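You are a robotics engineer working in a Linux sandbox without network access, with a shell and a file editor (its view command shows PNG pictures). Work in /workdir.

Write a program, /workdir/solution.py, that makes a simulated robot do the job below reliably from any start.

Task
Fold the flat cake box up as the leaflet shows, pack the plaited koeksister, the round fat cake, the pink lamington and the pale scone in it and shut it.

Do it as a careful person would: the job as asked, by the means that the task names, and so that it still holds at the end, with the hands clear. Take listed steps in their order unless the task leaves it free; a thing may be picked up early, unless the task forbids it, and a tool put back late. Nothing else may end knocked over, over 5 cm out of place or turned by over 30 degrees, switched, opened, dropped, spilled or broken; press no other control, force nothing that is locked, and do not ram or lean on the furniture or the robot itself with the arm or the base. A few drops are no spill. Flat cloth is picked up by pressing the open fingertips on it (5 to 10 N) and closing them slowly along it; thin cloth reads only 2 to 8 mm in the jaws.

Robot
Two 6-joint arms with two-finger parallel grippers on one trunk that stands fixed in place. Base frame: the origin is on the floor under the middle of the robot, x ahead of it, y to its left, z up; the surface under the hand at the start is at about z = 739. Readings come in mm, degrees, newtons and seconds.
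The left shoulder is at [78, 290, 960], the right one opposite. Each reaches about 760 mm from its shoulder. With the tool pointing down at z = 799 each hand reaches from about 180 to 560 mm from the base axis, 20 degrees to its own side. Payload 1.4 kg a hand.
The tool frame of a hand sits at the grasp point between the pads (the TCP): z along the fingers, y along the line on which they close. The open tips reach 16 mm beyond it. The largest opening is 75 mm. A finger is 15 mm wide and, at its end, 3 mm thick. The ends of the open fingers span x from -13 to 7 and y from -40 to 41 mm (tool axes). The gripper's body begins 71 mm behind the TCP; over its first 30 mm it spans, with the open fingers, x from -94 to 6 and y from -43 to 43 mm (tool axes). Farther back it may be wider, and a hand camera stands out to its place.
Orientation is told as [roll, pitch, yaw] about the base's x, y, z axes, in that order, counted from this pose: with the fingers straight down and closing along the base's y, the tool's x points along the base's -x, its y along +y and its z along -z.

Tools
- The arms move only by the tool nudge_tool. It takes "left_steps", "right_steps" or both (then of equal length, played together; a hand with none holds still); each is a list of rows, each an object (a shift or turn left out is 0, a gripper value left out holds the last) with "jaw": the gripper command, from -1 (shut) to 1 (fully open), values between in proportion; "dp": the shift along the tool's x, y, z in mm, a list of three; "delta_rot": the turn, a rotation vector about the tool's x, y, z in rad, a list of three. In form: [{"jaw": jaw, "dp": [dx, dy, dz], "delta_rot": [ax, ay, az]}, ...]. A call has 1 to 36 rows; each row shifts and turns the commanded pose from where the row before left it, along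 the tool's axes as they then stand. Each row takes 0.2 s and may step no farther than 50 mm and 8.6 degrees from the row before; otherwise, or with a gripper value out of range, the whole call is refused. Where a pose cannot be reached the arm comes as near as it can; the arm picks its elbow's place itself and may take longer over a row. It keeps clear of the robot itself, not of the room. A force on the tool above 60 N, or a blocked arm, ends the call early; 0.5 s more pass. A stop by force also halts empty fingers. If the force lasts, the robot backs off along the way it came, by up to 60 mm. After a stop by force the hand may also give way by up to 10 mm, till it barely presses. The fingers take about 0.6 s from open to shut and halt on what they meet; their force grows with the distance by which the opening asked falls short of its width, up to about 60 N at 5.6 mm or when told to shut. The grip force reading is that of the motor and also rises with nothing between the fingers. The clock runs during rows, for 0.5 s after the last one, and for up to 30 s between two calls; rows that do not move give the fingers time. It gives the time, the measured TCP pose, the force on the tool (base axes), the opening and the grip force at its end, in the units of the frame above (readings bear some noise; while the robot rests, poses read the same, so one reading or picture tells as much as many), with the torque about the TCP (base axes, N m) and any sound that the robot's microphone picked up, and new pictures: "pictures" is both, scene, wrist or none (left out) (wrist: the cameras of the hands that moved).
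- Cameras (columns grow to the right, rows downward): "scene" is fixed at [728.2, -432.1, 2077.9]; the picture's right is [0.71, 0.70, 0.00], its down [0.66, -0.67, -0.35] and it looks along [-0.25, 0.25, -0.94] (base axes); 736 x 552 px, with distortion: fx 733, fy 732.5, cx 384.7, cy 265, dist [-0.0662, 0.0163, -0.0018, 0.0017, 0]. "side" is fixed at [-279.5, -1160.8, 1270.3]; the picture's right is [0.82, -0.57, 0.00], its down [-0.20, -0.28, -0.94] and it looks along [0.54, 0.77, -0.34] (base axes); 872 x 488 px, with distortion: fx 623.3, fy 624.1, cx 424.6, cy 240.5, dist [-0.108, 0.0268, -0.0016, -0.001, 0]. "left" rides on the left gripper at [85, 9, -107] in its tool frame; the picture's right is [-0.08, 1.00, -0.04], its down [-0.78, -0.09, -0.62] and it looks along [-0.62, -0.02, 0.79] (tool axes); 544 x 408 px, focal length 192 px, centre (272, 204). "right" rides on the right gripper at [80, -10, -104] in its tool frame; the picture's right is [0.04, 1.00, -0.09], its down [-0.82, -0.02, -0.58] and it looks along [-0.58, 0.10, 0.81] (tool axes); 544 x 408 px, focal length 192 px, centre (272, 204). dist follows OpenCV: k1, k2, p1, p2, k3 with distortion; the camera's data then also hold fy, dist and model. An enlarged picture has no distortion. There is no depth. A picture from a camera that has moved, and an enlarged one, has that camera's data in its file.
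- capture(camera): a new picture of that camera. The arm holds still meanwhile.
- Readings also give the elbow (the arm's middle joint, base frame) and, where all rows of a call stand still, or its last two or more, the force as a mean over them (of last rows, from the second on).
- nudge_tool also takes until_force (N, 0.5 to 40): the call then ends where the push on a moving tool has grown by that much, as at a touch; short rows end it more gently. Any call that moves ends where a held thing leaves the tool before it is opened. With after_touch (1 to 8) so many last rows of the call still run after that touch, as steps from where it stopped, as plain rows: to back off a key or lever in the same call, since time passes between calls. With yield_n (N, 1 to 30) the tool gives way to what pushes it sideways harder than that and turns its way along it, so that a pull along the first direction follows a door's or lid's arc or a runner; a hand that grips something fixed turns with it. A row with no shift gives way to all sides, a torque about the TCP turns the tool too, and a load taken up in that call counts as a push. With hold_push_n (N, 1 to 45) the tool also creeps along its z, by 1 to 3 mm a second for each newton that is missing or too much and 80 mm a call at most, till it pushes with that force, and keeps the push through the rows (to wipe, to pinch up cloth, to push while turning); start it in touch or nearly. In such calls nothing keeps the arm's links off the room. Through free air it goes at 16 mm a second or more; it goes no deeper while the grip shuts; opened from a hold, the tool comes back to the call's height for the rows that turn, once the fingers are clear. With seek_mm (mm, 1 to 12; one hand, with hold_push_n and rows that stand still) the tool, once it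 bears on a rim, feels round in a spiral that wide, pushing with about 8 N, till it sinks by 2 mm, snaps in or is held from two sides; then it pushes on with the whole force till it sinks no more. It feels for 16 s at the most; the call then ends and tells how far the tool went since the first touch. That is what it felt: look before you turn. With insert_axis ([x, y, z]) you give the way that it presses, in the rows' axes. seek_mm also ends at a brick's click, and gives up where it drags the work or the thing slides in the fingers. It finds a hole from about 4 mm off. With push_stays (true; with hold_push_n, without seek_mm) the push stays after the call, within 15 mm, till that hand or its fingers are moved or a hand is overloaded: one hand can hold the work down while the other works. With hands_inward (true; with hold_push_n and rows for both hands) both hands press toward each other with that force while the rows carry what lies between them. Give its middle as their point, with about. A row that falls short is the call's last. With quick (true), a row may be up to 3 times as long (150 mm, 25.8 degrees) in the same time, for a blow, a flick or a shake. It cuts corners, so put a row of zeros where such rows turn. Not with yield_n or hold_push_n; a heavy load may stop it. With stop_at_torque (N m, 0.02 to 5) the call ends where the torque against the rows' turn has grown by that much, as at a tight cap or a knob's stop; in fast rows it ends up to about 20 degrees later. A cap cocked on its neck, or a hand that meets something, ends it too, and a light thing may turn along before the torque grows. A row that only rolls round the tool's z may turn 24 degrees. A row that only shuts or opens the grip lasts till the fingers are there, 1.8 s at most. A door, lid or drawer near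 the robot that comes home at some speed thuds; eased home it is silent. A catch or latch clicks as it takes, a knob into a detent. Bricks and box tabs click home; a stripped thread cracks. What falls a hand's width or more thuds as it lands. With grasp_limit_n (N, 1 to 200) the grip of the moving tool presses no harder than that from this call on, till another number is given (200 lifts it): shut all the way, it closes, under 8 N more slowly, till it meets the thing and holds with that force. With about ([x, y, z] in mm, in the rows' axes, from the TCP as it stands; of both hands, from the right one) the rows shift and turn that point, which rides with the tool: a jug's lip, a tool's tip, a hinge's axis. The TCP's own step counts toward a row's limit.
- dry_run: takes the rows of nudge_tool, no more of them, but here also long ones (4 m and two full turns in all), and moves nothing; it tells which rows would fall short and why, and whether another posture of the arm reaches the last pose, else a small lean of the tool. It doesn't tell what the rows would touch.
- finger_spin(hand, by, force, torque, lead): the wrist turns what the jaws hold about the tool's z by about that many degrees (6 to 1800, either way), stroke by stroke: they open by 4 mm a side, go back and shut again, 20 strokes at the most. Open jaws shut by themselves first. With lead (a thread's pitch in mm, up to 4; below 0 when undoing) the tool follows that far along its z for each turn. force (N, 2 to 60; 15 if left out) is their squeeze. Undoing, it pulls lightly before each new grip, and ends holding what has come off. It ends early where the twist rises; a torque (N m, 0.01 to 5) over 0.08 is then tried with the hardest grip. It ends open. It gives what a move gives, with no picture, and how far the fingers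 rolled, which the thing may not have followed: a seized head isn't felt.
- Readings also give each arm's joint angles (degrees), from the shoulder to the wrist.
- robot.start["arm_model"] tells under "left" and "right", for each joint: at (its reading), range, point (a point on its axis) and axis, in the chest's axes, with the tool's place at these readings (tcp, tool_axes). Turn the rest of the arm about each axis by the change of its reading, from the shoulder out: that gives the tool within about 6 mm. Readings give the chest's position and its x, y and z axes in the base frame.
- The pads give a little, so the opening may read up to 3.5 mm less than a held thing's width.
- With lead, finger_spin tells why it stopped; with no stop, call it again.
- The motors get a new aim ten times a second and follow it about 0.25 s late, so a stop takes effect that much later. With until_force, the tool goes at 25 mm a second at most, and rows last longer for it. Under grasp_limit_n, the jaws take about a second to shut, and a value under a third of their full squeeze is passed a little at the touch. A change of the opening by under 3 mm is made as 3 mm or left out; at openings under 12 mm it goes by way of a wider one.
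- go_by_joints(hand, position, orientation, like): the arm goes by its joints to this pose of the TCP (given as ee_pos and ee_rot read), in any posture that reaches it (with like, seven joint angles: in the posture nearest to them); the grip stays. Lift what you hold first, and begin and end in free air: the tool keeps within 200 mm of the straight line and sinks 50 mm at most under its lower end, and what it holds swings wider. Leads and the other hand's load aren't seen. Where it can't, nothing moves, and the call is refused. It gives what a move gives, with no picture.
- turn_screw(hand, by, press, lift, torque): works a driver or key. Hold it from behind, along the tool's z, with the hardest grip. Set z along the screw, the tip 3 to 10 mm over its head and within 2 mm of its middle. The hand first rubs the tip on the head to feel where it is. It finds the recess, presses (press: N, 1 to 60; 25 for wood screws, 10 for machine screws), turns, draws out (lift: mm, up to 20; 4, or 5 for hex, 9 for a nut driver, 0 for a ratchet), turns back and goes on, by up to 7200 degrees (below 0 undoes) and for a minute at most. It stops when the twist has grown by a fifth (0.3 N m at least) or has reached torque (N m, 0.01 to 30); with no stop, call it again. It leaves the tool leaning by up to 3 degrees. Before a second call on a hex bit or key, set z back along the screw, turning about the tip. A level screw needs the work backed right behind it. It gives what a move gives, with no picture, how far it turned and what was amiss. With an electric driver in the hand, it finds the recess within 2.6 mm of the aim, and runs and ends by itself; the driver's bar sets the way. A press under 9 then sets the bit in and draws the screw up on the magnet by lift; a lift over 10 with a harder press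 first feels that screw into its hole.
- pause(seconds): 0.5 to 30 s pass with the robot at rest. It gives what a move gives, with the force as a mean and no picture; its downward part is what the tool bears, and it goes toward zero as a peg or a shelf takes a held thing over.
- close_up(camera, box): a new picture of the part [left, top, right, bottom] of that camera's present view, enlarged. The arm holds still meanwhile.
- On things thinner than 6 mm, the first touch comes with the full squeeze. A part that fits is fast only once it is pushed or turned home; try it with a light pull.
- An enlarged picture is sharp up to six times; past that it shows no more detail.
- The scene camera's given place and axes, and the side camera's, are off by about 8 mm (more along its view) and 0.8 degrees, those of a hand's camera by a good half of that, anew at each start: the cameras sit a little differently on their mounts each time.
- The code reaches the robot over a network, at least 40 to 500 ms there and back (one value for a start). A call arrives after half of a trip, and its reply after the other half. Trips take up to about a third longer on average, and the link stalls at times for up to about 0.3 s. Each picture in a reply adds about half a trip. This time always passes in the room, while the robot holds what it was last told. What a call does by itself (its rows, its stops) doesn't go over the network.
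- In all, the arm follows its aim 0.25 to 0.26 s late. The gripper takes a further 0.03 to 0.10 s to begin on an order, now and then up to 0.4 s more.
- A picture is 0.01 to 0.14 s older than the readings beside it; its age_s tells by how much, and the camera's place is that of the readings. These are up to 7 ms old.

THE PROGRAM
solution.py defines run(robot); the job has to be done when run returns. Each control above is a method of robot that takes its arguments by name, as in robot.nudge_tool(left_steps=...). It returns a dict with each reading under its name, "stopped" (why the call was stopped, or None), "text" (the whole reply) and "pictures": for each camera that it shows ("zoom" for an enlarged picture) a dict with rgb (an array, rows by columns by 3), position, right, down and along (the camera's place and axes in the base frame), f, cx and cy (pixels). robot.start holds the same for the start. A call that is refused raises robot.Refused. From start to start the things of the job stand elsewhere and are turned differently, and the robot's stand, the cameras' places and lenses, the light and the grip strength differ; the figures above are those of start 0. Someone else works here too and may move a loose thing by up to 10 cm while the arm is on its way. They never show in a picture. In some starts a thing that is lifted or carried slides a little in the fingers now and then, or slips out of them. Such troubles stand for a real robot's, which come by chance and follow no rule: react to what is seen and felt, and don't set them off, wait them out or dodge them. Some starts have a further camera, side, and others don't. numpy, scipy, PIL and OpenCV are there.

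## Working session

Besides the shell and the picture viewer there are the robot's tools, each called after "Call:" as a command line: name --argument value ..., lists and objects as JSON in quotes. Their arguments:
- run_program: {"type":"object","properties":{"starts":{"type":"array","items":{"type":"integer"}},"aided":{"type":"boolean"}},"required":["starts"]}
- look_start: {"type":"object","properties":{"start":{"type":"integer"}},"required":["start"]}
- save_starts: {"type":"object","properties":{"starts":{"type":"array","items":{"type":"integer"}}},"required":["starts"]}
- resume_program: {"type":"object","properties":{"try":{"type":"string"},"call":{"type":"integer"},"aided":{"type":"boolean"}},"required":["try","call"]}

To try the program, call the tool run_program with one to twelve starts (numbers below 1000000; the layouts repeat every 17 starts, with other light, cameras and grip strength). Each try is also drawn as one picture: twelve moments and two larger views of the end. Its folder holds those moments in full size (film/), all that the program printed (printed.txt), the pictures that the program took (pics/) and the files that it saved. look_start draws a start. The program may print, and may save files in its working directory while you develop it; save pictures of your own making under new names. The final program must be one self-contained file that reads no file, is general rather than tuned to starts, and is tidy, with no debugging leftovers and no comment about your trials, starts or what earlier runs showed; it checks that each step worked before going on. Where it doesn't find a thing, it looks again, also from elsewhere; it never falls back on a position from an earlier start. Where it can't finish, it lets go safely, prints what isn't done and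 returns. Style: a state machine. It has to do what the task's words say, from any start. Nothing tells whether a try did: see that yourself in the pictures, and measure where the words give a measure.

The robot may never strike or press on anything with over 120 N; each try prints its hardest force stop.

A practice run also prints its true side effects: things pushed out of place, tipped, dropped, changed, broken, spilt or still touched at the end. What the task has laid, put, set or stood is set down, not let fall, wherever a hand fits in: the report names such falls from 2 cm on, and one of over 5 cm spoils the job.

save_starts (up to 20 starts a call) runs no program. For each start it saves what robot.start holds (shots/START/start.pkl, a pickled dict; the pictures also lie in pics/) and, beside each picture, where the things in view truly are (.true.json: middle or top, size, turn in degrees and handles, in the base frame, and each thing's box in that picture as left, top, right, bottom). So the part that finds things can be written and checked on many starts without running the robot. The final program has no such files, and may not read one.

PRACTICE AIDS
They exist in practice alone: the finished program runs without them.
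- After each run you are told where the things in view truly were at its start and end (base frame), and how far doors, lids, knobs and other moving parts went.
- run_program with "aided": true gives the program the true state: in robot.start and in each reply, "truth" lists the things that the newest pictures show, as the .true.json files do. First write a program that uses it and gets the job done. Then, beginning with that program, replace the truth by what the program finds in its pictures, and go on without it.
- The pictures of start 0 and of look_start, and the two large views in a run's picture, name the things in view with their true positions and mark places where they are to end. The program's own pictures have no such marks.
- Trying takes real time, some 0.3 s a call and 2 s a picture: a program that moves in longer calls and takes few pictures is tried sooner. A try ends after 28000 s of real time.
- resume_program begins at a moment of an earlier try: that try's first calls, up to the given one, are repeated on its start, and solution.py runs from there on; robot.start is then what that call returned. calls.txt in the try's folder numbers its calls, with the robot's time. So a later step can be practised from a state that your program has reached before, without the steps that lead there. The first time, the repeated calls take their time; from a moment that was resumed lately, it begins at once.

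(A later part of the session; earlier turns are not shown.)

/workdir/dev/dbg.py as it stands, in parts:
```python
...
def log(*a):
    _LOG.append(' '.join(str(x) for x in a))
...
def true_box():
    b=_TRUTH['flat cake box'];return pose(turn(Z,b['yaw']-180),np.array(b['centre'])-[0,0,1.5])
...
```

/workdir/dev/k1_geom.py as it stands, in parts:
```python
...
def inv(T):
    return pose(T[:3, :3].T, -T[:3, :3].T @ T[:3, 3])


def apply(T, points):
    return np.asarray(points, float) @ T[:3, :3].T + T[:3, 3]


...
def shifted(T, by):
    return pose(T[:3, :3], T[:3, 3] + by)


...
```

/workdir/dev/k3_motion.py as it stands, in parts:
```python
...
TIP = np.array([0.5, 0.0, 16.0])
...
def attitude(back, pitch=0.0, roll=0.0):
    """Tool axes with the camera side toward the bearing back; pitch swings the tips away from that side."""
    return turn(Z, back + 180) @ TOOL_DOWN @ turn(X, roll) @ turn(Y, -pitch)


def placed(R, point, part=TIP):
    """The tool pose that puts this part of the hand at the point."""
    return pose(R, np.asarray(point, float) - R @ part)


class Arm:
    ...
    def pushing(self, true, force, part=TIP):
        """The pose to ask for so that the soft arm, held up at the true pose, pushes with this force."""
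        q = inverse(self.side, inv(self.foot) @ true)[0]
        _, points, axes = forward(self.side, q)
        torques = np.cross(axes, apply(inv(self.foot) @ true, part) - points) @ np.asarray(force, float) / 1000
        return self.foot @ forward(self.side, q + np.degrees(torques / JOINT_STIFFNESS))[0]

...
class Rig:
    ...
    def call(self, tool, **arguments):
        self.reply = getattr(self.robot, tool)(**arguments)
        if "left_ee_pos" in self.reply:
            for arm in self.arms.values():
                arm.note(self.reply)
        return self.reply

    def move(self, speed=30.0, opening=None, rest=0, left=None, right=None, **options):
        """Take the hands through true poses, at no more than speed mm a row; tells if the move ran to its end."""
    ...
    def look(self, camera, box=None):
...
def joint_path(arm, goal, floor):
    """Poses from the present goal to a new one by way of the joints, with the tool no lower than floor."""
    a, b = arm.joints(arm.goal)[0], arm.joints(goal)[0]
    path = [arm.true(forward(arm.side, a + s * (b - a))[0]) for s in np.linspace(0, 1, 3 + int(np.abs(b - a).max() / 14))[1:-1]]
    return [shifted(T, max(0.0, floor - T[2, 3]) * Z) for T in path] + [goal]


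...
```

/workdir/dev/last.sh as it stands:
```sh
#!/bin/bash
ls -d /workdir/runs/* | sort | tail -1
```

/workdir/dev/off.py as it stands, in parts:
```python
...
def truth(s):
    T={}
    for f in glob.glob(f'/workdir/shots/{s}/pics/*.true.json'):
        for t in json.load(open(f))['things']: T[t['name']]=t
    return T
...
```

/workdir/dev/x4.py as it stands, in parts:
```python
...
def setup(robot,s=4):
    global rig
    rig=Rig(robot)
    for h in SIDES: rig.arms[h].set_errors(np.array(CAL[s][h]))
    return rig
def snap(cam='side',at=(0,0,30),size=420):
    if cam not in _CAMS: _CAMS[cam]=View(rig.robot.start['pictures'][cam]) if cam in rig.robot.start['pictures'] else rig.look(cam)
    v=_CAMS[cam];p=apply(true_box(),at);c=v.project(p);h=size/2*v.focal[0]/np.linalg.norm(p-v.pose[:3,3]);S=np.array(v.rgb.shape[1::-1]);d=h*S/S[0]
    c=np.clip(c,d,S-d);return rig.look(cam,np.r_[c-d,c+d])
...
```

```bash
cd /workdir && cat dev/k3_motion.py && cat dev/dbg.py && cat dev/x4.py && cat dev/e5.py && cat dev/mk.sh
```

```text
# ---------------------------------------------------------------- moving the arms

SIDES = ("left", "right")
TIP = np.array([0.5, 0.0, 16.0])
FULL_OPENING = 75.0
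JOINT_STIFFNESS = np.array([100.0, 100.0, 100.0, 40.0, 20.0, 20.0])
PLATFORM_CORNER = np.array([168.0, 873.0])
ERROR_MEAN = np.r_[np.zeros(6), 0.05, 0.04, 0.45, 0.6, 0, 0, 0, 0, -0.8, 0, np.zeros(6)]
ERROR_SPREAD = np.r_[0.3, 0.7, 0.7, 2, 2, 3, 0.03, 0.03, 0.15, 0.3, 15, 15, 10, 0.4, 0.7, 1.5, 3, 3, 3, 0.35, 0.35, 0.35]


class Trouble(Exception):
    """A step did not work out."""


def attitude(back, pitch=0.0, roll=0.0):
    """Tool axes with the camera side toward the bearing back; pitch swings the tips away from that side."""
    return turn(Z, back + 180) @ TOOL_DOWN @ turn(X, roll) @ turn(Y, -pitch)


def placed(R, point, part=TIP):
    """The tool pose that puts this part of the hand at the point."""
    return pose(R, np.asarray(point, float) - R @ part)


class Arm:
    """One arm: what it reads, what it was last told, and how its readings differ from the truth."""

    def __init__(self, side, reply):
        self.side = side
        self.note(reply)
        self.command = self.reading.copy()
        self.opening = FULL_OPENING
        self.lens = View(reply["pictures"][side])
        self.told_mount = inv(self.reading) @ self.lens.told
        self.set_errors(np.zeros(len(ERROR_SPREAD)))

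    def set_errors(self, errors):
        """Joint offsets, sag of the joints, and misplacement of the arm's foot and of its camera."""
        self.errors = errors
        values = ERROR_MEAN + errors * ERROR_SPREAD
        self.offsets, self.sag = values[:6], np.r_[0, values[6:10], 0]
        self.foot = pose(p=ARM_FOOT[self.side]) @ small_pose(values[10:16]) @ pose(p=-ARM_FOOT[self.side])
        self.mount = self.told_mount @ small_pose(values[16:22])

    def note(self, reply):
        R = Rotation.from_euler("xyz", reply[self.side + "_ee_rot"], degrees=True).as_matrix() @ TOOL_DOWN
        self.reading = pose(R, reply[self.side + "_ee_pos"])
        self.force = np.array(reply[self.side + "_wrist_force"], float)
        self.width = reply[self.side + "_width"]

    def true(self, reading):
        q = inverse(self.side, reading)[0]
        return self.foot @ forward(self.side, q + self.offsets + self.sag * weight_torques(self.side, q))[0]

    def joints(self, true):
        """Joint readings that give a true pose, and their least distance from a limit."""
        q, margin = inverse(self.side, inv(self.foot) @ true)
        q = q - self.offsets - self.sag * weight_torques(self.side, q)
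        return q, min(margin, (q - JOINT_LOW).min(), (JOINT_HIGH - q).min())

    def to_reading(self, true):
        q, margin = self.joints(true)
        if margin < -2:
            raise Trouble("the %s arm can't reach %s" % (self.side, true[:3, 3].round()))
        return forward(self.side, q)[0]

    def pushing(self, true, force, part=TIP):
        """The pose to ask for so that the soft arm, held up at the true pose, pushes with this force."""
        q = inverse(self.side, inv(self.foot) @ true)[0]
        _, points, axes = forward(self.side, q)
        torques = np.cross(axes, apply(inv(self.foot) @ true, part) - points) @ np.asarray(force, float) / 1000
        return self.foot @ forward(self.side, q + np.degrees(torques / JOINT_STIFFNESS))[0]

    def balls(self, true, opening=None):
        hand = hand_balls(self.opening if opening is None else opening, self.mount)
        balls = arm_balls(self.side, inverse(self.side, inv(self.foot) @ true)[0], hand)
        return np.c_[apply(self.foot, balls[:, :3]), balls[:, 3]]

    def platform_gap(self, balls):
        """How far the arm, beyond its upper link, keeps from the plate that the arms stand on."""
        over = apply(inv(self.foot), balls[:-8, :3])[:, ::2] - PLATFORM_CORNER
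        return (np.linalg.norm(np.maximum(over, 0), axis=1) + np.minimum(over.max(1), 0) - balls[:-8, 3]).min()

    @property
    def pose(self):
        return self.true(self.reading)

    @property
    def goal(self):
        return self.true(self.command)


class Rig:
    """Both arms and the cameras."""

    def __init__(self, robot):
        self.robot = robot
        self.reply = robot.start
        self.arms = {side: Arm(side, robot.start) for side in SIDES}
        self.left, self.right = self.arms["left"], self.arms["right"]

    def call(self, tool, **arguments):
        self.reply = getattr(self.robot, tool)(**arguments)
        if "left_ee_pos" in self.reply:
            for arm in self.arms.values():
                arm.note(self.reply)
        return self.reply

    def move(self, speed=30.0, opening=None, rest=0, left=None, right=None, **options):
        """Take the hands through true poses, at no more than speed mm a row; tells if the move ran to its end."""
        paths = {side: [self.arms[side].to_reading(T) for T in np.reshape(path, (-1, 4, 4))]
                 for side, path in zip(SIDES, (left, right)) if path is not None}
        stops = {side: [self.arms[side].command] for side in paths}
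        for goals in zip(*paths.values()):
            gaps = [gap(stops[side][-1], goal) for side, goal in zip(paths, goals)]
            count = int(max(max(mm / speed, degrees / min(8.0, speed / 2)) for mm, degrees in gaps)) + 1
            for side, goal in zip(paths, goals):
                stops[side] += [blend(stops[side][-1], goal, (k + 1) / count) for k in range(count)]
        rows = {}
        for side, path in stops.items():
            path += path[-1:] * rest
            arm = self.arms[side]
            arm.opening = arm.opening if opening is None else opening
            steps = [inv(a) @ b for a, b in zip(path, path[1:])]
            rows[side] = [{"dp": step[:3, 3].tolist(), "delta_rot": log_rot(step[:3, :3]).tolist(),
                           "jaw": float(2 * arm.opening / FULL_OPENING - 1)} for step in steps]
        for first in range(0, len(steps), 36):
            reply = self.call("nudge_tool", **{side + "_steps": rows[side][first:first + 36] for side in rows}, **options)
            short = [line for line in reply["text"].splitlines() if "out of reach" in line]
            for side, path in stops.items():
                arm = self.arms[side]
                arm.command = arm.reading.copy() if reply["stopped"] or short else path[min(first + 36, len(steps))]
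            if short:
                raise Trouble(short[0])
            if reply["stopped"]:
                return False
        return True

    def look(self, camera, box=None):
        if box is None:
            view = View(self.call("capture", camera=camera)["pictures"][camera])
        else:
            view = View(self.call("close_up", camera=camera, box=[int(v) for v in box])["pictures"]["zoom"])
        if camera in SIDES:
            view.pose = self.arms[camera].pose @ self.arms[camera].mount
        return view


# ---------------------------------------------------------------- calibration on the flat blank

def tip_corners(width):
    return np.array([[5.5, sign * (width / 2 + 1.1), 15.7] for sign in (-1, 1)])


def find_tips(view, mount, width):
    """Pixels of the two dark fingertips against a lighter ground, or None."""
    found = []
    for corner in tip_corners(width):
        tip, shank = view.project(np.array([corner, corner - (4, 0, 25)]), mount)
        length, ahead = np.linalg.norm(tip - shank), unit(tip - shank)
        rows, columns = np.indices(view.rgb.shape[:2])
        near = np.hypot(columns - tip[0], rows - tip[1]) < 1.1 * length
        grey = cv2.GaussianBlur(view.rgb[..., :2].mean(-1), (0, 0), 0.8)
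        dark, light = np.percentile(grey[near], (2, 60))
        labels, count = ndimage.label(ndimage.binary_opening(near & (grey < (dark + light) / 2)))
        if count == 0 or light < 1.6 * dark:
            return None
        finger = np.argwhere(labels == 1 + np.argmax(np.bincount(labels.ravel())[1:]))[:, ::-1]
        reach = finger @ ahead
        end = finger[reach > reach.max() - 0.05 * length].mean(0)
        found.append(end + (reach.max() - end @ ahead) * ahead)
        if np.linalg.norm(found[-1] - tip) > 0.85 * length:
            return None
    return np.array(found)


def fit_arm(arm, sightings, tips):
    """Fit the arm's errors to (reading, camera pose) pairs and to its fingertips' pixels; gives the misses in mm."""
    def misses(errors):
        arm.set_errors(errors)
        parts = []
        for reading, camera in sightings:
            off = inv(arm.true(reading) @ pose(p=TIP)) @ camera @ inv(arm.mount) @ pose(p=TIP)
            parts.append(np.r_[off[:3, 3] / 0.7, np.degrees(log_rot(off[:3, :3])) / 0.15])
        for view, width, pixels in tips:
            parts.append((view.project(tip_corners(width), arm.mount) - pixels).ravel() * 450 / view.focal[0])
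        return np.concatenate(parts + [errors])

    fit = least_squares(misses, arm.errors, loss="soft_l1", f_scale=2.0, max_nfev=8)
    return 0.7 * np.linalg.norm(misses(fit.x)[:6 * len(sightings)].reshape(-1, 6)[:, :3], axis=1)


def survey_poses(arm, blank, count):
    """Varied hand poses above the blank from which its edge shows well, in a short order."""
    poses, joints = [], []
    for x, y, z in itertools.product((-40, 60), (-120, 0, 90, 180), (60, 130)):
        point = apply(blank, (x, y, z))
        for swing, pitch, roll in itertools.product((-80, -40, 0, 40, 80), (-10, 20, 45, 60), (-45, -20, 0, 20, 45)):
            T = placed(attitude(bearing(ARM_FOOT[arm.side] - point) + swing, pitch, roll), point)
            camera = T @ arm.mount
            q, margin = inverse(arm.side, T)
            if margin > 9 and camera[2, 3] > blank[2, 3] + 70 and arm.platform_gap(arm.balls(T)) > 35:
                pixels = arm.lens.project(apply(blank, lifted(RIM[::4], CARD)), camera)
                if (arm.lens.shows(pixels) & (pixels[:, 1] < arm.lens.centre[1] + 25)).mean() > 0.4:
                    poses.append(T)
                    joints.append(q * (1.5, 1.5, 1, 1, 1, 0.6))
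    if len(poses) < count:
        raise Trouble("the %s hand can't get a look at the flat box" % arm.side)
    joints = np.array(joints)
    chosen = [int(np.argmin(np.linalg.norm(joints - joints.mean(0), axis=1)))]
    while len(chosen) < count:
        chosen.append(int(np.argmax(np.linalg.norm(joints[:, None] - joints[chosen], axis=2).min(1))))
    return [poses[k] for k in chosen[:1] + sorted(chosen[1:], key=lambda k: joints[k, 5])]


def joint_path(arm, goal, floor):
    """Poses from the present goal to a new one by way of the joints, with the tool no lower than floor."""
    a, b = arm.joints(arm.goal)[0], arm.joints(goal)[0]
    path = [arm.true(forward(arm.side, a + s * (b - a))[0]) for s in np.linspace(0, 1, 3 + int(np.abs(b - a).max() / 14))[1:-1]]
    return [shifted(T, max(0.0, floor - T[2, 3]) * Z) for T in path] + [goal]


def calibrate(rig, side, blank):
    arm, sightings, tips = rig.arms[side], [], []
    for T in survey_poses(arm, blank, 10):
        rig.move(45, FULL_OPENING, 1, **{side: joint_path(arm, T, blank[2, 3] + 75)})
        view = rig.look(side)
        rough = align_roughly(view, inv(blank) @ view.pose, (inv(blank) @ arm.pose)[:3, 3])
        camera, matches = fit_camera_to_blank(view, rough)
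        if camera is None or len(matches[0]) < 80:
            continue
        sightings.append((arm.reading, blank @ camera))
        view.pose = camera
        pixels = view.project(tip_corners(arm.width), arm.mount)
        behind = view.on_level(pixels, CARD)
        if len(tips) < 2 and (np.abs(behind[:, 0]) < 105).all() and (np.abs(behind[:, 1] + 70) < 190).all():
            close = rig.look(side, np.r_[pixels.mean(0) - (92, 69), pixels.mean(0) + (92, 69)])
            found = find_tips(close, arm.mount, arm.width)
            tips += [] if found is None else [(close, arm.width, found)]
        if len(sightings) in (1, 4):
            fit_arm(arm, sightings, tips)
    return fit_arm(arm, sightings, tips), tips


import pickle as _pk
np.set_printoptions(suppress=True, linewidth=200, precision=1)
_LOG=[];_REC=[];_TRUTH={}
def log(*a):
    _LOG.append(' '.join(str(x) for x in a))
def flush():
    open('log.txt','w').write('\n'.join(_LOG)+'\n');_pk.dump(_REC,open('rec.pkl','wb'))
_SHORT={'front wall':'front','wall top':'top','inner wall':'inner','back wall':'back','lid':'lid','lid flap':'flap','right side':'near side','left side':'far side','right front ear':'near front ear','left front ear':'far front ear','right back ear':'near back ear','left back ear':'far back ear','right lid wing':'near wing','left lid wing':'far wing'}
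_AB={'near side':'nS','far side':'fS','near front ear':'nFE','far front ear':'fFE','near back ear':'nBE','far back ear':'fBE','front':'F','top':'T','inner':'I','back':'B','lid':'L','near wing':'nW','far wing':'fW','flap':'Fl'}
_call0=Rig.call
_N=[0]
def true_box():
    b=_TRUTH['flat cake box'];return pose(turn(Z,b['yaw']-180),np.array(b['centre'])-[0,0,1.5])
def true_folds(): return {v:_TRUTH['flat cake box '+k]['now'] for k,v in _SHORT.items() if 'flat cake box '+k in _TRUTH}
def _call(self,tool,**kw):
    r=_call0(self,tool,**kw);_N[0]+=1
    tr={t['name']:t for t in (r.get('truth') or [])};_TRUTH.update(tr)
    _REC.append(dict(n=_N[0],tool=tool,kw={k:v for k,v in kw.items() if 'steps' not in k},truth=tr,text=r['text'],read={s:a.reading for s,a in self.arms.items()},true={s:a.pose for s,a in self.arms.items()},cmd={s:a.command for s,a in self.arms.items()},rows={k:v for k,v in kw.items() if "steps" in k},force={s:a.force for s,a in self.arms.items()},width={s:a.width for s,a in self.arms.items()}))
    if tool not in('capture','close_up'):
        s=f"#{_N[0]} t{r['t']:.0f}"
        B=true_box() if 'flat cake box' in _TRUTH else getattr(self,'dbg_box',np.eye(4))
        for h,a in self.arms.items():
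            if h+'_steps' in kw or kw.get('hand')==h: s+=f" {h[0]}{apply(inv(B)@a.pose,TIP)} F{(a.force@B[:3,:3]).round().astype(int)} w{a.width:.0f}"
        if 'flat cake box' in tr:
            b=tr['flat cake box'];s+=f" |box {b['centre'][0]:.0f},{b['centre'][1]:.0f},{b['centre'][2]:.0f} y{wrap(b['yaw']-180):.0f}"+(f" TILT{b['tilt']}" if b.get('tilt') else '')
        f={v:tr['flat cake box '+k]['now'] for k,v in _SHORT.items() if 'flat cake box '+k in tr}
        s+=' '+' '.join(f"{a}{f[k]:.0f}" for k,a in _AB.items() if k in f and abs(f[k])>0.5)
        if r['stopped']: s+=' STOP:'+str(r['stopped'])[:40]
        for l in r['text'].split('\n'):
            if 'sound' in l or 'heard' in l or 'short' in l: s+=' !'+l[:80]
        log(' '.join(s.split()).replace('[ ','['))
    return r
Rig.call=_call
def run(robot):
    import traceback
    _TRUTH.update({t['name']:t for t in (robot.start.get('truth') or [])})
    try: main(robot)
    except Exception: log(traceback.format_exc());print(traceback.format_exc()[-300:])
    finally: flush()
CAL={4:{'left':[-0.0004, 0.0348, 0.3041, -1.2733, 0.8955, 1.1917, 0.1279, -0.0123, -0.1614, -0.0587, -0.3336, 0.1451, -0.076, 0.2448, -0.1339, 0.0053, -1.3276, 1.373, -0.7446, 1.6158, 0.3404, -0.4543],
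'right':[-0.0248, -0.575, 0.6659, -0.386, 0.2843, 1.0133, -0.3387, 0.3587, 0.3837, 0.4984, -0.1175, 0.1507, -0.0766, -0.1927, 0.5087, -0.1278, -0.3714, -0.0834, 1.0538, -0.0093, 0.3278, -0.7176]}}
def setup(robot,s=4):
    global rig
    rig=Rig(robot)
    for h in SIDES: rig.arms[h].set_errors(np.array(CAL[s][h]))
    return rig
def snap(cam='side',at=(0,0,30),size=420):
    if cam not in _CAMS: _CAMS[cam]=View(rig.robot.start['pictures'][cam]) if cam in rig.robot.start['pictures'] else rig.look(cam)
    v=_CAMS[cam];p=apply(true_box(),at);c=v.project(p);h=size/2*v.focal[0]/np.linalg.norm(p-v.pose[:3,3]);S=np.array(v.rgb.shape[1::-1]);d=h*S/S[0]
    c=np.clip(c,d,S-d);return rig.look(cam,np.r_[c-d,c+d])
_CAMS={}
def main(robot):
    setup(robot);B=true_box();rng=np.random.default_rng(0)
    def P(p,back,pitch=0,roll=0,part=TIP): return B@placed(attitude(back,pitch,roll),p,part)
    L,R=rig.left,rig.right
    H=P([55,55,3],100,35)
    rig.move(45,0,right=joint_path(R,P([-100,-100,80],240),830))
    rig.move(45,0,left=joint_path(L,shifted(H,30*Z),790))
    rig.move(10,rest=3,left=[H,L.pushing(H,[0,0,-14])])
    for roll in (8,20,30,0):
        log('roll',roll)
        def Q(x,z): return P([-x,-40,z],260,0,roll)
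        rig.move(30,right=joint_path(R,Q(146,20),770))
        rig.move(10,rest=2,right=[Q(143,0),Q(143,-4)])
        for x in (138,134,130): rig.move(3,rest=2,right=Q(x,-4))
        rig.look('right',[215,150,305,218])
        for z in (-2,0,2,4,6,9,12,16): rig.move(2,rest=1,right=Q(130,z))
        rig.look('right',[215,150,305,218])
        up=true_folds()['near side']>5
        if up:
            for a in (25,35,45,60): rig.move(3,rest=1,right=Q(86.5+46*cosd(a),46*sind(a)))
        rig.move(10,rest=2,right=[Q(146,45)])
        if up: break
    if up:
      rig.call('pause',seconds=10)
      roll=8
      for x,z in ((110,30),(100,35),(90,35),(75,35),(60,32),(50,20),(50,8)):
        rig.move(20,right=Q(148,10))
        rig.move(8,rest=3,right=[Q(135,6),Q(120,20)]+[Q(90,35)]*(x<90)+[Q(60,32)]*(x<60)+[Q(x,z)])
        rig.move(15,rest=1,right=[Q(max(x,70),38),Q(120,30),Q(148,10)])
      rig.call('pause',seconds=20)
    snap()
#!/bin/bash
# dev/mk.sh exp.py : build solution.py from library + debug hooks + experiment (defines main(robot))
cd /workdir; cat dev/k[0-9]*_*.py dev/dbg.py "$@" > solution.py; python3 -m py_compile solution.py
```

```bash
cd /workdir && cat dev/k2_vision.py && cat dev/off.py
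```

```text
# ---------------------------------------------------------------- the box

# Box frame: origin on the table under the middle of the bottom, y toward the front wall, x along that wall.
CARD = 3.0
SIDE_X, WALL_Y, EAR_Y, HEIGHT = 86.5, 81.5, 78.3, 51.0
LID_X, LID_Y, FLAP_Y = 82.3, -132.7, -284.6


def box_panels():
    """Each panel's parent, hinge point, hinge axis and outline in the flat blank."""
    def both(half):
        return half + [(-x, y) for x, y in reversed(half)]

    panels = {
        "bottom": (None, (0, 0), X, both([(SIDE_X, -WALL_Y), (SIDE_X, WALL_Y)])),
        "front": ("bottom", (0, WALL_Y), X, both([(87.5, WALL_Y), (87.5, 132.5)])),
        "top": ("front", (0, 132.5), X, both([(83.5, 132.5), (83.5, 139.3)])),
        "inner": ("top", (0, 139.3), X, both([(83.5, 139.3), (80.3, 188), (64.3, 188), (62.5, 190.8), (31.5, 190.8),
                                              (29.6, 188)])),
        "back": ("bottom", (0, -WALL_Y), -X, both([(86.2, LID_Y), (86.2, -WALL_Y)])),
        "lid": ("back", (0, LID_Y), -X, both([(LID_X, FLAP_Y), (LID_X, LID_Y)])),
        "flap": ("lid", (0, FLAP_Y), -X, both([(65.5, -326.5), (77, FLAP_Y)])),
    }
    halves = {
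        "side": ("bottom", (SIDE_X, 0), -Y, [(SIDE_X, -EAR_Y), (137.2, -EAR_Y), (137.2, EAR_Y), (SIDE_X, EAR_Y)]),
        "front ear": ("side", (0, EAR_Y), X, [(89, EAR_Y), (135.1, EAR_Y), (135.1, 118.2), (125, 137.8), (89, 137.8)]),
        "back ear": ("side", (0, -EAR_Y), -X, [(89.3, -135.7), (125, -135.7), (135.1, -115.7), (135.1, -EAR_Y),
                                               (89.3, -EAR_Y)]),
        "wing": ("lid", (LID_X, 0), -Y, [(LID_X, -277.2), (124.5, -261), (124.5, -185), (116, -168.6), (107.6, -155.4),
                                         (99, -145.2), (90.4, -139.7), (LID_X, -138)]),
    }
    for name, (parent, point, axis, outline) in halves.items():
        for sign, tag in ((1, "far "), (-1, "near ")):
            panels[tag + name] = (tag + parent if parent == "side" else parent, (sign * point[0], point[1]),
                                  axis * (1, sign, 1), [(sign * x, y) for x, y in outline][::sign])
    return {name: (parent, np.array([*point, CARD / 2]), axis, np.array(outline, float))
            for name, (parent, point, axis, outline) in panels.items()}


PANELS = box_panels()
SLOTS = [np.array([(a, 72.8), (a, 77.2), (a + 36, 77.2), (a + 36, 72.8)]) for a in (29.3, -65.3)]


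def panel_poses(folds):
    """Where each panel of the flat blank goes in the box frame, for creases folded by these angles."""
    poses = {}
    for name, (parent, point, axis, _) in PANELS.items():
        poses[name] = poses[parent] if parent else np.eye(4)
        if folds.get(name):
            poses[name] = poses[name] @ about(point, axis, folds[name])
    return poses


def lifted(points, z):
    return np.c_[points, np.broadcast_to(z, len(points))]


def outline_samples(outline, step):
    """Points along an outline that runs counter-clockwise, with their outward normals."""
    points, normals = [], []
    for a, b in zip(outline, np.roll(outline, -1, 0)):
        count = int(np.linalg.norm(b - a) / step)
        for s in (np.arange(count) + 0.5) / max(count, 1):
            points.append(a + s * (b - a))
            normals.append(unit([b[1] - a[1], a[0] - b[0]]))
    return np.array(points), np.array(normals)


def within(outline, points):
    a, b = outline[:, None], np.roll(outline, -1, 0)[:, None]
    spans = (a[..., 1] > points[:, 1]) != (b[..., 1] > points[:, 1])
    x = a[..., 0] + (points[:, 1] - a[..., 1]) * (b[..., 0] - a[..., 0]) / (b[..., 1] - a[..., 1] + 1e-12)
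    return (spans & (points[:, 0] < x)).sum(0) % 2 == 1


def blank_rim(step=4.0):
    """Points on the outer edge of the flat blank, with their outward normals."""
    points, normals = map(np.concatenate, zip(*(outline_samples(panel[3], step) for panel in PANELS.values())))
    free = np.ones(len(points), bool)
    for panel, out in itertools.product(PANELS.values(), (1.0, 4.0, 8.0)):
        free &= ~within(panel[3], points + out * normals)
    return points[free], normals[free]


RIM, RIM_NORMALS = blank_rim()


# ---------------------------------------------------------------- pictures

EDGE_BIAS = 0.25


class View:
    """A picture with its camera model; pose takes camera axes (right, down, along) to the room."""

    def __init__(self, picture):
        self.rgb = np.asarray(picture["rgb"], np.float32)
        self.focal = np.array([picture["f"], picture.get("fy", picture["f"])], float)
        self.centre = np.array([picture["cx"], picture["cy"]], float) - 0.5
        self.distortion = np.array(picture.get("dist", np.zeros(5)), float)
        axes = Rotation.from_matrix(np.array([picture[k] for k in ("right", "down", "along")]).T).as_matrix()
        self.told = pose(axes, picture["position"])
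        self.pose = self.told

    def project(self, points, camera=None):
        p = apply(inv(self.pose if camera is None else camera), points)
        depth = np.maximum(p[..., 2], 1.0)
        x, y = p[..., 0] / depth, p[..., 1] / depth
        if self.distortion.any():
            k1, k2, p1, p2, k3 = self.distortion
            r = np.minimum(x * x + y * y, 1.6)
            gain = 1 + k1 * r + k2 * r ** 2 + k3 * r ** 3
            x, y = x * gain + 2 * p1 * x * y + p2 * (r + 2 * x * x), y * gain + p1 * (r + 2 * y * y) + 2 * p2 * x * y
        return np.stack([x, y], -1) * self.focal + self.centre

    def rays(self, pixels):
        flat = ((np.asarray(pixels, float) - self.centre) / self.focal).reshape(-1, 1, 2)
        flat = cv2.undistortPoints(flat, np.eye(3), self.distortion).reshape(-1, 2)
        return unit(lifted(flat, 1.0)) @ self.pose[:3, :3].T

    def on_level(self, pixels, z):
        rays = self.rays(pixels)
        return self.pose[:3, 3] + rays * ((z - self.pose[2, 3]) / np.minimum(rays[:, 2:], -1e-3))

    def shows(self, pixels, margin=2):
        size = np.array(self.rgb.shape[1::-1])
        return ((pixels >= margin) & (pixels <= size - 1 - margin)).all(-1)

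    def sample(self, pixels, image=None):
        grid = np.clip(pixels, -9, 9999).astype(np.float32)
        grid = grid[None] if grid.ndim == 2 else grid
        values = cv2.remap(self.rgb if image is None else image, grid[..., 0], grid[..., 1], cv2.INTER_LINEAR)
        return values[0] if np.ndim(pixels) == 2 else values


def chroma(rgb):
    """Redness and blueness against green, whatever the brightness."""
    logs = np.log(np.asarray(rgb, np.float32) + 6.0)
    return np.stack([logs[..., 0] - logs[..., 1], logs[..., 2] - logs[..., 1]], -1)


def plan_view(view, z, low, high, cell):
    """The picture laid onto a level, rows along x and columns along y, and where it has any content."""
    x, y = np.meshgrid(np.arange(low[0], high[0], cell), np.arange(low[1], high[1], cell), indexing="ij")
    pixels = view.project(np.stack([x, y, np.full(x.shape, z)], -1))
    return view.sample(pixels), view.shows(pixels)


def search_blank(view, z):
    """Rough pose of the flat blank on the level z, and how well it matches (1 at best)."""
    cell, half, low = 4.0, 90, np.array([-300.0, -1000.0])
    rgb, shown = plan_view(view, z, low, (1150, 700), cell)
    tint = chroma(cv2.GaussianBlur(rgb, (0, 0), 0.8))
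    table = shown & (tint[..., 0] < -0.06)
    card = shown & (tint[..., 0] > 0.02) & (tint[..., 1] < -0.1)
    x, y = np.meshgrid(*[np.arange(-half, half + 1) * cell] * 2, indexing="ij")
    shape = np.any([within(p[3], np.c_[x.ravel(), y.ravel()]) for p in PANELS.values()], 0).reshape(x.shape)
    shape = ndimage.binary_closing(shape)
    inner = (shape & ~ndimage.binary_erosion(shape, iterations=8)).astype(np.float32)
    outer = (ndimage.binary_dilation(shape, iterations=5) & ~shape).astype(np.float32)
    pattern, signed = inner / inner.sum() - outer / outer.sum(), card.astype(np.float32) - table
    best = (-1.0, None)
    for angle in range(0, 360, 3):
        turned = cv2.warpAffine(pattern, cv2.getRotationMatrix2D((half, half), angle, 1), pattern.shape)
        _, score, _, (column, row) = cv2.minMaxLoc(cv2.matchTemplate(signed, turned, cv2.TM_CCORR))
        if score / 2 > best[0]:
            best = (score / 2, pose(turn(Z, angle), [*(low + cell * (np.array([row, column]) + half)), z]))
    return best[1], best[0]


def card_tint(view, pixels):
    """The card's chroma in this picture, from pixels most of which should lie on it."""
    tint = chroma(view.sample(pixels))[view.shows(pixels)]
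    tint = tint[(tint[:, 0] > -0.03) & (tint[:, 0] - tint[:, 1] > 0.12)]
    if len(tint) < 10:
        return np.array([0.17, -0.22])
    warmth = tint[:, 0] - tint[:, 1]
    return np.median(tint[warmth > 0.7 * np.percentile(warmth, 80)], 0)


def card_and_table(tint, card):
    """Which of these chromas are card, and which the green table."""
    warm = tint[..., 0] - tint[..., 1] > max(0.55 * (card[0] - card[1]), card[0] - card[1] - 0.2)
    return warm & (tint[..., 0] > card[0] - 0.14), tint[..., 0] < min(card[0] - 0.26, -0.05)


def align_roughly(view, camera, pivot):
    """Turn the camera (posed in the box frame) about the pivot till the blank's outline fits best."""
    tint = chroma(cv2.GaussianBlur(view.rgb, (0, 0), 1.0))
    card, table = card_and_table(tint, card_tint(view, view.project(lifted(RIM - 35 * RIM_NORMALS, CARD), camera)))
    signed = cv2.GaussianBlur(card.astype(np.float32) - table, (0, 0), 2.0)
    inner, outer = (lifted(RIM[::3] + out * RIM_NORMALS[::3], CARD) for out in (-5, 5))
    trials = [pose(p=pivot) @ small_pose(np.r_[0, 0, 0, angles]) @ pose(p=-pivot) @ camera
              for angles in itertools.product(np.arange(-8, 8.1, 2), repeat=3)]
    return max(trials, key=lambda trial: (view.sample(view.project(inner, trial), signed)
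                                          - view.sample(view.project(outer, trial), signed)).sum())


def rim_matches(view, camera, reach):
    """Where the flat blank's edge shows, near where the camera (posed in the box frame) expects it."""
    facing = ((camera[:2, 3] - RIM) * RIM_NORMALS).sum(1) > 0
    points = lifted(RIM, np.where(facing, 0.0, CARD))
    pixels = view.project(points, camera)
    along = unit(view.project(points + lifted(RIM_NORMALS[:, ::-1] * (-1, 1), 0.0), camera) - pixels)
    normals = along[:, ::-1] * (-1, 1)
    offsets = np.arange(-reach - 4, reach + 4.1, 0.5)
    lines = pixels[:, None] + offsets[:, None] * normals[:, None]
    rgb, shown = view.sample(lines), view.shows(lines, 1)
    tint = chroma(ndimage.uniform_filter1d(rgb, 5, axis=1))
    reference = card_tint(view, view.project(lifted(RIM - 25 * RIM_NORMALS, CARD), camera))
    card, table = (shown & kind for kind in card_and_table(tint, reference))
    step = np.where(card[:, :-10] & table[:, 10:], tint[:, :-10, 0] - tint[:, 10:, 0], 0.0)
    slope = -ndimage.gaussian_filter1d(2 * rgb[..., 0] - rgb[..., 1], 1.6, axis=1, order=1)[:, 5:-5]
    best = np.clip(np.argmax(slope * (step > 0.18), 1), 1, slope.shape[1] - 2)
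    rows = np.arange(len(points))
    a, b, c = slope[rows, best - 1], slope[rows, best], slope[rows, best + 1]
    good = (step[rows, best] > 0.18) & (b >= a) & (b >= c) & (b > 1)
    found = offsets[best + 5] + EDGE_BIAS + 0.25 * (a - c) / np.minimum(a - 2 * b + c, -1e-6)
    return points[good], (pixels + found[:, None] * normals)[good], normals[good]


def fit_camera_to_blank(view, camera, reaches=(14, 8, 4, 3)):
    """The camera's pose in the box frame, from a rough one, and the edge points that agree with it."""
    for reach in reaches:
        points, pixels, normals = rim_matches(view, camera, reach)
        if len(points) < 30:
            return None, None

        def misses(v):
            return np.r_[((view.project(points, camera @ small_pose(v)) - pixels) * normals).sum(1), v / 40]

        fit = least_squares(misses, np.zeros(6), loss="soft_l1" if reach > 6 else "cauchy", f_scale=reach / 6)
        camera = camera @ small_pose(fit.x)
    good = np.abs(fit.fun[:-6]) < 1.2
    return camera, (points[good], pixels[good], normals[good])

import glob,json,pickle,time,sys,os
for _f in sorted(glob.glob('/workdir/dev/k[0-9]*_*.py')): exec(compile(open(_f).read(),_f,'exec'))
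from PIL import Image
np.set_printoptions(suppress=True,linewidth=170,precision=2)
def loadpic(p):
    c=json.load(open(p+'.json'));c['rgb']=np.array(Image.open(p+'.png').convert('RGB'));return c
def truth(s):
    T={}
    for f in glob.glob(f'/workdir/shots/{s}/pics/*.true.json'):
        for t in json.load(open(f))['things']: T[t['name']]=t
    return T
def start(s): return pickle.load(open(f'/workdir/shots/{s}/start.pkl','rb'))
def montage(ims,n,w,out='/workdir/pics/m.png',g=0.75):
    ims=[cv2.resize(np.clip(i,0,255).astype(np.uint8),(w,int(w*i.shape[0]/i.shape[1])),interpolation=cv2.INTER_AREA) for i in ims]
    h=max(i.shape[0] for i in ims);W=np.zeros((h*((len(ims)+n-1)//n),n*w,3),np.uint8)
    for k,i in enumerate(ims): W[(k//n)*h:(k//n)*h+i.shape[0],(k%n)*w:(k%n+1)*w]=i
    Image.fromarray((255*(W/255)**g).astype(np.uint8)).save(out)
def loadrun(d):
    """records of a run; those with a picture get 'pic' (path) """
    d=glob.glob(f'/workdir/runs/{d}*')[0]
    R=pickle.load(open(d+'/rec.pkl','rb'));fs=sorted(f[:-4] for f in glob.glob(d+'/pics/*.png'))
    rs=[r for r in R if r['tool'] in('capture','close_up')]
    for r,f in zip(rs[::-1],fs[::-1]): r['pic']=f
    return R
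def tbox(b): return pose(turn(Z,b['yaw']-180),np.array(b['centre'])-[0,0,1.5])
```

View /workdir/start0/pics/000_scene.png

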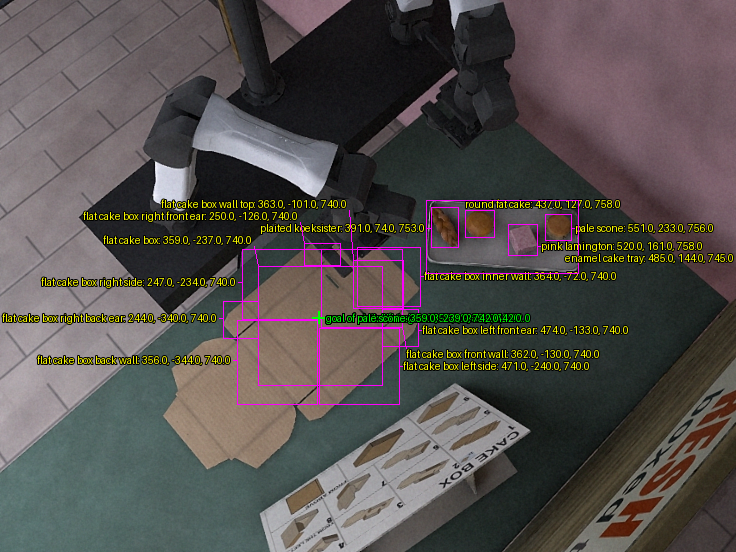

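View /workdir/start0/pics/000_side.png

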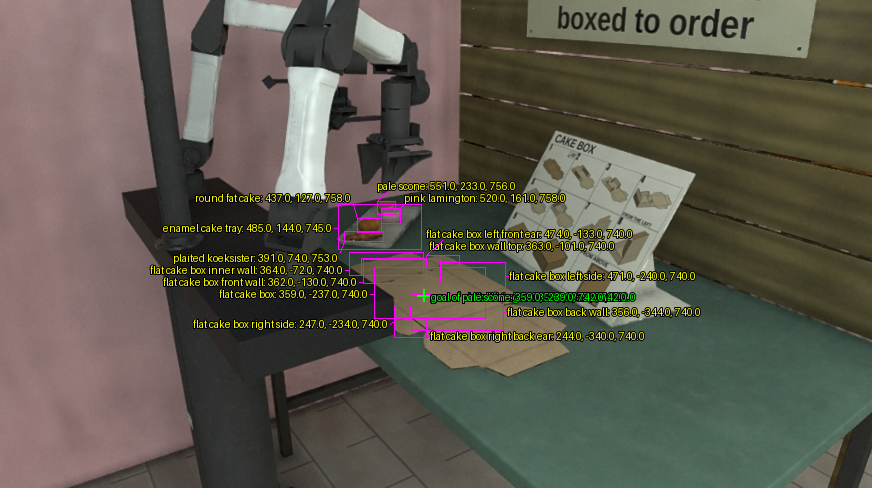

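```bash
cd /workdir && ls runs pics | head -50; cat $(dev/last.sh)/log.txt | head -40; python3 - <<'E'
exec(open('/workdir/dev/off.py').read())
T=truth(4)
for k,v in T.items(): print(k, {a:b for a,b in v.items() if a not in('name','box')})
E
```

```text
pics:
all_scene.png
m.png
m2.png

runs:
002_start14
003_start0
004_start16
004_start4
005_start11
006_start4
007_start4
008_start4
009_start4
010_start4
#1 t4 r[-101.4 -100. 80.3] F[6 4 -1] w0 |box 428,-132,735 y1
#2 t7 l[53.4 60.5 32.6] F[-9 5 2] w0 |box 428,-132,735 y1
#3 t11 l[53.7 58.7 2.5] F[-4 4 14] w0 |box 428,-132,735 y1
roll 8
#4 t13 r[-144.6 -40.5 20.8] F[1 0 4] w0 |box 428,-132,735 y1
#5 t15 r[-142.8 -39.6 -0.3] F[-1 -1 5] w0 |box 428,-132,735 y1
#6 t16 r[-142.2 -40.6 -0.2] F[-3 0 4] w0 |box 428,-132,735 y1
#7 t18 r[-141.9 -40.7 -0.2] F[-4 0 5] w0 |box 428,-132,735 y1
#8 t19 r[-141.8 -40.5 -0.6] F[-5 2 6] w0 |box 428,-132,735 y1
#10 t21 r[-141.8 -40.6 -0.5] F[-4 1 5] w0 |box 428,-132,735 y1
#11 t22 r[-139. -41.3 0.3] F[-1 0 1] w0 |box 428,-132,735 y1
#12 t24 r[-138.9 -41.4 0.4] F[-2 0 0] w0 |box 428,-132,735 y1
#13 t25 r[-140. -38.6 0.4] F[0 1 -1] w0 |box 429,-133,735 y2
#14 t26 r[-140.4 -38.7 2.8] F[-1 1 -2] w0 |box 429,-133,735 y2 nS1
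#15 t28 r[-135.7 -35.6 7.3] F[-1 0 -2] w0 |box 429,-133,735 y2 nS1
#16 t29 r[-135.3 -35.1 10.1] F[-1 1 -2] w0 |box 429,-133,735 y2 nS1
#17 t31 r[-135.3 -35.6 13.3] F[-1 0 -2] w0 |box 429,-133,735 y2 nS1
#19 t33 r[-147.5 -34.6 44.1] F[2 0 -2] w0 |box 429,-133,735 y2 nS1
roll 20
#20 t34 r[-147.4 -35.7 21.5] F[4 3 -2] w0 |box 429,-133,735 y2 nS1
#21 t36 r[-145.1 -35.8 0.1] F[-3 0 7] w0 |box 429,-133,735 y2 nS1
#22 t38 r[-144.7 -36.1 0. ] F[-6 1 9] w0 |box 429,-133,735 y2 nS1
#23 t39 r[-144.2 -35.8 -0.2] F[-7 1 10] w0 |box 429,-133,735 y2 nS1
#24 t41 r[-144. -35.9 -0.2] F[-9 2 13] w0 |box 429,-133,735 y2 nS1
#26 t43 r[-144. -35.9 -0.1] F[-8 2 10] w0 |box 429,-133,735 y2 nS1
#27 t44 r[-144. -35.8 -0. ] F[-6 2 7] w0 |box 429,-133,735 y2 nS1
#28 t45 r[-144. -35.8 0.2] F[-6 4 3] w0 |box 429,-133,735 y2 nS1
#29 t47 r[-140.5 -37.7 0.9] F[-1 2 0] w0 |box 429,-133,735 y2 nS1
#30 t48 r[-140. -38.4 2. ] F[0 0 -2] w0 |box 429,-133,735 y2 nS1
#31 t49 r[-136.9 -36.4 5.5] F[0 1 -1] w0 |box 429,-133,735 y2 nS1
#32 t51 r[-135. -36. 10.] F[0 0 -1] w0 |box 429,-133,735 y2 nS1
#33 t52 r[-133.8 -36.1 13.6] F[0 1 -2] w0 |box 429,-133,735 y2 nS1
#35 t55 r[-146.8 -35.8 43.8] F[1 0 -1] w0 |box 429,-133,735 y2 nS1
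roll 30
#36 t56 r[-147.3 -35.9 21. ] F[0 0 2] w0 |box 429,-133,735 y2 nS1
#37 t58 r[-145.8 -36.2 0.3] F[-4 1 9] w0 |box 429,-133,735 y2 nS1
#38 t60 r[-145.5 -36.4 0.2] F[-9 0 11] w0 |box 429,-133,735 y2 nS1
#39 t61 r[-145.1 -36.5 0.5] F[-10 1 12] w0 |box 429,-133,735 y2 nS1
#40 t63 r[-144.7 -36.6 0.4] F[-14 3 17] w0 |box 429,-133,735 y2 nS1
#42 t64 r[-144.6 -36.8 0.5] F[-13 4 13] w0 |box 429,-133,735 y2 nS1
flat cake box {'centre': [428.0, -132.0, 735.0], 'size': [173.0, 163.0, 3.0], 'yaw': -179.0, 'tilt': 0, 'foot_top_z': [734.0, 737.0]}
plaited koeksister {'centre': [394.0, 350.0, 748.0], 'size': [86.0, 30.0, 20.0], 'yaw': -134.0, 'tilt': 0, 'foot_top_z': [738.0, 758.0]}
flat cake box inside {'top': [428.0, -134.0, 737.0], 'size': [146.0, 126.0], 'yaw': -179.0}
round fat cake {'centre': [446.0, 316.0, 752.0], 'size': [55.0, 55.0, 28.0], 'yaw': 173.0, 'tilt': 0, 'foot_top_z': [738.0, 766.0]}
pink lamington {'centre': [529.0, 281.0, 751.0], 'size': [43.0, 37.0, 26.0], 'yaw': 37.0, 'tilt': 0, 'foot_top_z': [738.0, 765.0]}
pale scone {'centre': [607.0, 281.0, 752.0], 'size': [49.0, 49.0, 28.0], 'yaw': 91.0, 'tilt': 0, 'foot_top_z': [738.0, 766.0]}
flat cake box right front ear {'centre': [314.0, -28.0, 735.0], 'handles': [[317.0, -5.0, 735.0]], 'moves': 'turns', 'axis': [1.0, 0.03, 0.0], 'pivot': [314.0, -57.0, 735.0], 'now': -0.0, 'shut_open': [90.0, 0.0]}
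flat cake box right side {'centre': [316.0, -135.0, 735.0], 'moves': 'turns', 'axis': [-0.03, 1.0, 0.0], 'pivot': [342.0, -134.0, 735.0], 'now': 0.0, 'shut_open': [90.0, 0.0]}
flat cake box front wall {'centre': [425.0, -25.0, 735.0], 'moves': 'turns', 'axis': [1.0, 0.03, 0.0], 'pivot': [426.0, -51.0, 735.0], 'now': -0.0, 'shut_open': [90.0, 0.0]}
flat cake box wall top {'centre': [425.0, 4.0, 735.0], 'moves': 'turns', 'axis': [1.0, 0.03, 0.0], 'pivot': [425.0, 0.0, 735.0], 'now': -0.0, 'shut_open': [90.0, 0.0]}
flat cake box inner wall {'centre': [424.0, 32.0, 735.0], 'handles': [[424.0, 49.0, 735.0]], 'moves': 'turns', 'axis': [1.0, 0.03, 0.0], 'pivot': [425.0, 7.0, 735.0], 'now': -0.0, 'shut_open': [90.0, 0.0]}
flat cake box right back ear {'centre': [319.0, -242.0, 735.0], 'handles': [[324.0, -264.0, 735.0]], 'moves': 'turns', 'axis': [-1.0, -0.03, 0.0], 'pivot': [318.0, -213.0, 735.0], 'now': 0.0, 'shut_open': [90.0, 0.0]}
flat cake box back wall {'centre': [431.0, -239.0, 735.0], 'moves': 'turns', 'axis': [-1.0, -0.03, 0.0], 'pivot': [430.0, -214.0, 735.0], 'now': -0.0, 'shut_open': [90.0, 0.0]}
flat cake box left front ear {'centre': [537.0, -22.0, 735.0], 'handles': [[527.0, 1.0, 735.0]], 'moves': 'turns', 'axis': [1.0, 0.03, 0.0], 'pivot': [539.0, -51.0, 735.0], 'now': -0.0, 'shut_open': [90.0, 0.0]}
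flat cake box left side {'centre': [540.0, -129.0, 735.0], 'moves': 'turns', 'axis': [0.03, -1.0, 0.0], 'pivot': [515.0, -130.0, 735.0], 'now': 0.0, 'shut_open': [90.0, 0.0]}
enamel cake tray {'centre': [509.0, 306.0, 740.0], 'size': [125.0, 336.0, 12.0], 'yaw': -106.0, 'tilt': 0, 'foot_top_z': [734.0, 746.0]}
```

```bash
cd /workdir && sed -i 's/^JOINT_STIFFNESS = .*/JOINT_STIFFNESS = np.array([80.0, 80.0, 80.0, 12.0, 12.0, 11.0])/' dev/k3_motion.py && cat > dev/e6.py <<'E'
def main(robot):
    setup(robot);B=true_box()
    L,R=rig.left,rig.right
    rig.move(45,0,left=joint_path(L,placed(attitude(180),[300,330,960]),900))
    # back=270: tool y = +x ; near side: outer finger is tool -y
    def hand(w,inner_x,ang):
        return B@placed(attitude(270,0,-ang),[inner_x,0,3],TIP+[0,w/2+1,0])
    log(attitude(270))
    H=hand(68,-78,-2.5)
    log(apply(inv(B)@H,[TIP+[0,35,0],TIP-[0,35,0]]))
    rig.move(45,68,right=joint_path(R,shifted(H,25*Z),800))
    rig.move(10,rest=3,right=[H,R.pushing(H,[0,0,-8])])
    snap('side',(-100,0,20),250)
    H=hand(59,-78,-2.5)
    rig.move(3,0,rest=6,right=[R.pushing(H,[0,0,-8])],grasp_limit_n=5)
    snap('side',(-100,0,20),250)
    for a in (3,8,15,25,35):
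        H=hand(R.width,-78,a)
        rig.move(10,rest=1,right=[R.pushing(H,[0,0,-8],TIP+[0,R.width/2,0])])
        rig.look('right')
    snap('side',(-100,0,20),250)
    rig.move(10,75,rest=4,right=[R.pushing(hand(75,-78,35),[0,0,-4])])
    rig.call('pause',seconds=5)
    rig.move(10,75,rest=1,right=[shifted(hand(75,-78,35),40*Z)])
    rig.call('pause',seconds=10)
    snap('side',(-100,0,20),250)
E
dev/mk.sh dev/x4.py dev/e6.py
```

```text
(no output)
```

Call:
run_program --starts '[4]' --aided true

```text
start 4: the program ran to its end; ended at 28 s after 19 calls; force stops 0; side effects: cake box is still touched; picture: runs/011_start4/film.png
truly, at the start (base frame, mm): flat cake box middle [428.0, -132.0, 735.0], turned -179.0 degrees; plaited koeksister middle [394.0, 350.0, 748.0], turned -134.0 degrees; flat cake box inside top [428.0, -134.0, 737.0], turned -179.0 degrees; round fat cake middle [446.0, 316.0, 752.0], turned 173.0 degrees; pink lamington middle [529.0, 281.0, 751.0], turned 37.0 degrees; pale scone middle [607.0, 281.0, 752.0], turned 91.0 degrees; flat cake box right front ear middle [314.0, -28.0, 735.0], turned to -0.0 degrees (shut 90.0, open 0.0); flat cake box right side middle [316.0, -135.0, 735.0], turned to 0.0 degrees (shut 90.0, open 0.0); flat cake box front wall middle [425.0, -25.0, 735.0], turned to -0.0 degrees (shut 90.0, open 0.0); flat cake box wall top middle [425.0, 4.0, 735.0], turned to -0.0 degrees (shut 90.0, open 0.0); flat cake box inner wall middle [424.0, 32.0, 735.0], turned to -0.0 degrees (shut 90.0, open 0.0); flat cake box right back ear middle [319.0, -242.0, 735.0], turned to 0.0 degrees (shut 90.0, open 0.0); flat cake box back wall middle [431.0, -239.0, 735.0], turned to -0.0 degrees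 (shut 90.0, open 0.0); flat cake box left front ear middle [537.0, -22.0, 735.0], turned to -0.0 degrees (shut 90.0, open 0.0); flat cake box left side middle [540.0, -129.0, 735.0], turned to 0.0 degrees (shut 90.0, open 0.0); enamel cake tray middle [509.0, 306.0, 740.0], turned -106.0 degrees
truly, at the end (base frame, mm): flat cake box middle [471.0, -125.0, 735.0], turned 176.0 degrees; plaited koeksister middle [394.0, 350.0, 748.0], turned -134.0 degrees; flat cake box inside top [471.0, -127.0, 737.0], turned 176.0 degrees; round fat cake middle [446.0, 316.0, 752.0], turned 173.0 degrees; pink lamington middle [529.0, 281.0, 751.0], turned 37.0 degrees; pale scone middle [607.0, 281.0, 752.0], turned 91.0 degrees; flat cake box right side middle [359.0, -116.0, 735.0], turned to 0.2 degrees (shut 90.0, open 0.0); flat cake box right front ear middle [367.0, -9.0, 736.0], turned to 0.2 degrees (shut 90.0, open 0.0); flat cake box right back ear middle [351.0, -223.0, 736.0], turned to 0.1 degrees (shut 90.0, open 0.0); flat cake box front wall middle [479.0, -18.0, 735.0], turned to 0.2 degrees (shut 90.0, open 0.0); flat cake box back wall middle [462.0, -232.0, 735.0], turned to 0.0 degrees (shut 90.0, open 0.0); flat cake box wall top middle [481.0, 11.0, 736.0], turned to -0.0 degrees (shut 90.0, open 0.0); flat cake box inner wall middle [483.0, 39.0, 736.0], turned to -0.0 degrees (shut 90.0, open 0.0); flat cake box left side middle [583.0, -134.0, 735.0], turned to 0.1 degrees (shut 90.0, open 0.0); flat cake box right lid wing middle [353.0, -329.0, 735.0], turned to 0.0 degrees (shut 90.0, open 0.0); flat cake box left front ear middle [591.0, -26.0, 736.0], turned to 0.1 degrees (shut 90.0, open 0.0)
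truly, parts that move: flat cake box right front ear turns from 90 (shut) to 0 (open) degrees: -0 at the start, -0 to 0.2 on the way, 0.2 at the end; flat cake box right side turns from 90 (shut) to 0 (open) degrees: 0 at the start, 0 to 0.2 on the way, 0.2 at the end; flat cake box front wall turns from 90 (shut) to 0 (open) degrees: -0 at the start, -0 to 0.2 on the way, 0.2 at the end; flat cake box wall top turns from 90 (shut) to 0 (open) degrees: -0 at the start, -0 to -0 on the way, -0 at the end; flat cake box inner wall turns from 90 (shut) to 0 (open) degrees: -0 at the start, -0 to -0 on the way, -0 at the end; flat cake box right back ear turns from 90 (shut) to 0 (open) degrees: 0 at the start, 0 to 0.1 on the way, 0.1 at the end; flat cake box back wall turns from 90 (shut) to 0 (open) degrees: -0 at the start, -0 to -0 on the way, 0 at the end; flat cake box left front ear turns from 90 (shut) to 0 (open) degrees: -0 at the start, -0 to 0.1 on the way, 0.1 at the end
e].to_reading(T) for T in np.reshape(path, (-1, 4, 4))]
                    ~~~~~~~~~~~~~~~~~~~~~~~~~~^^^
  File "solution.py", line 494, in to_reading
    raise Trouble("the %s arm can't reach %s" % (self.side, true[:3, 3].round()))
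<run_path>.Trouble: the right arm can't reach [ 391. -132.  768.]
```

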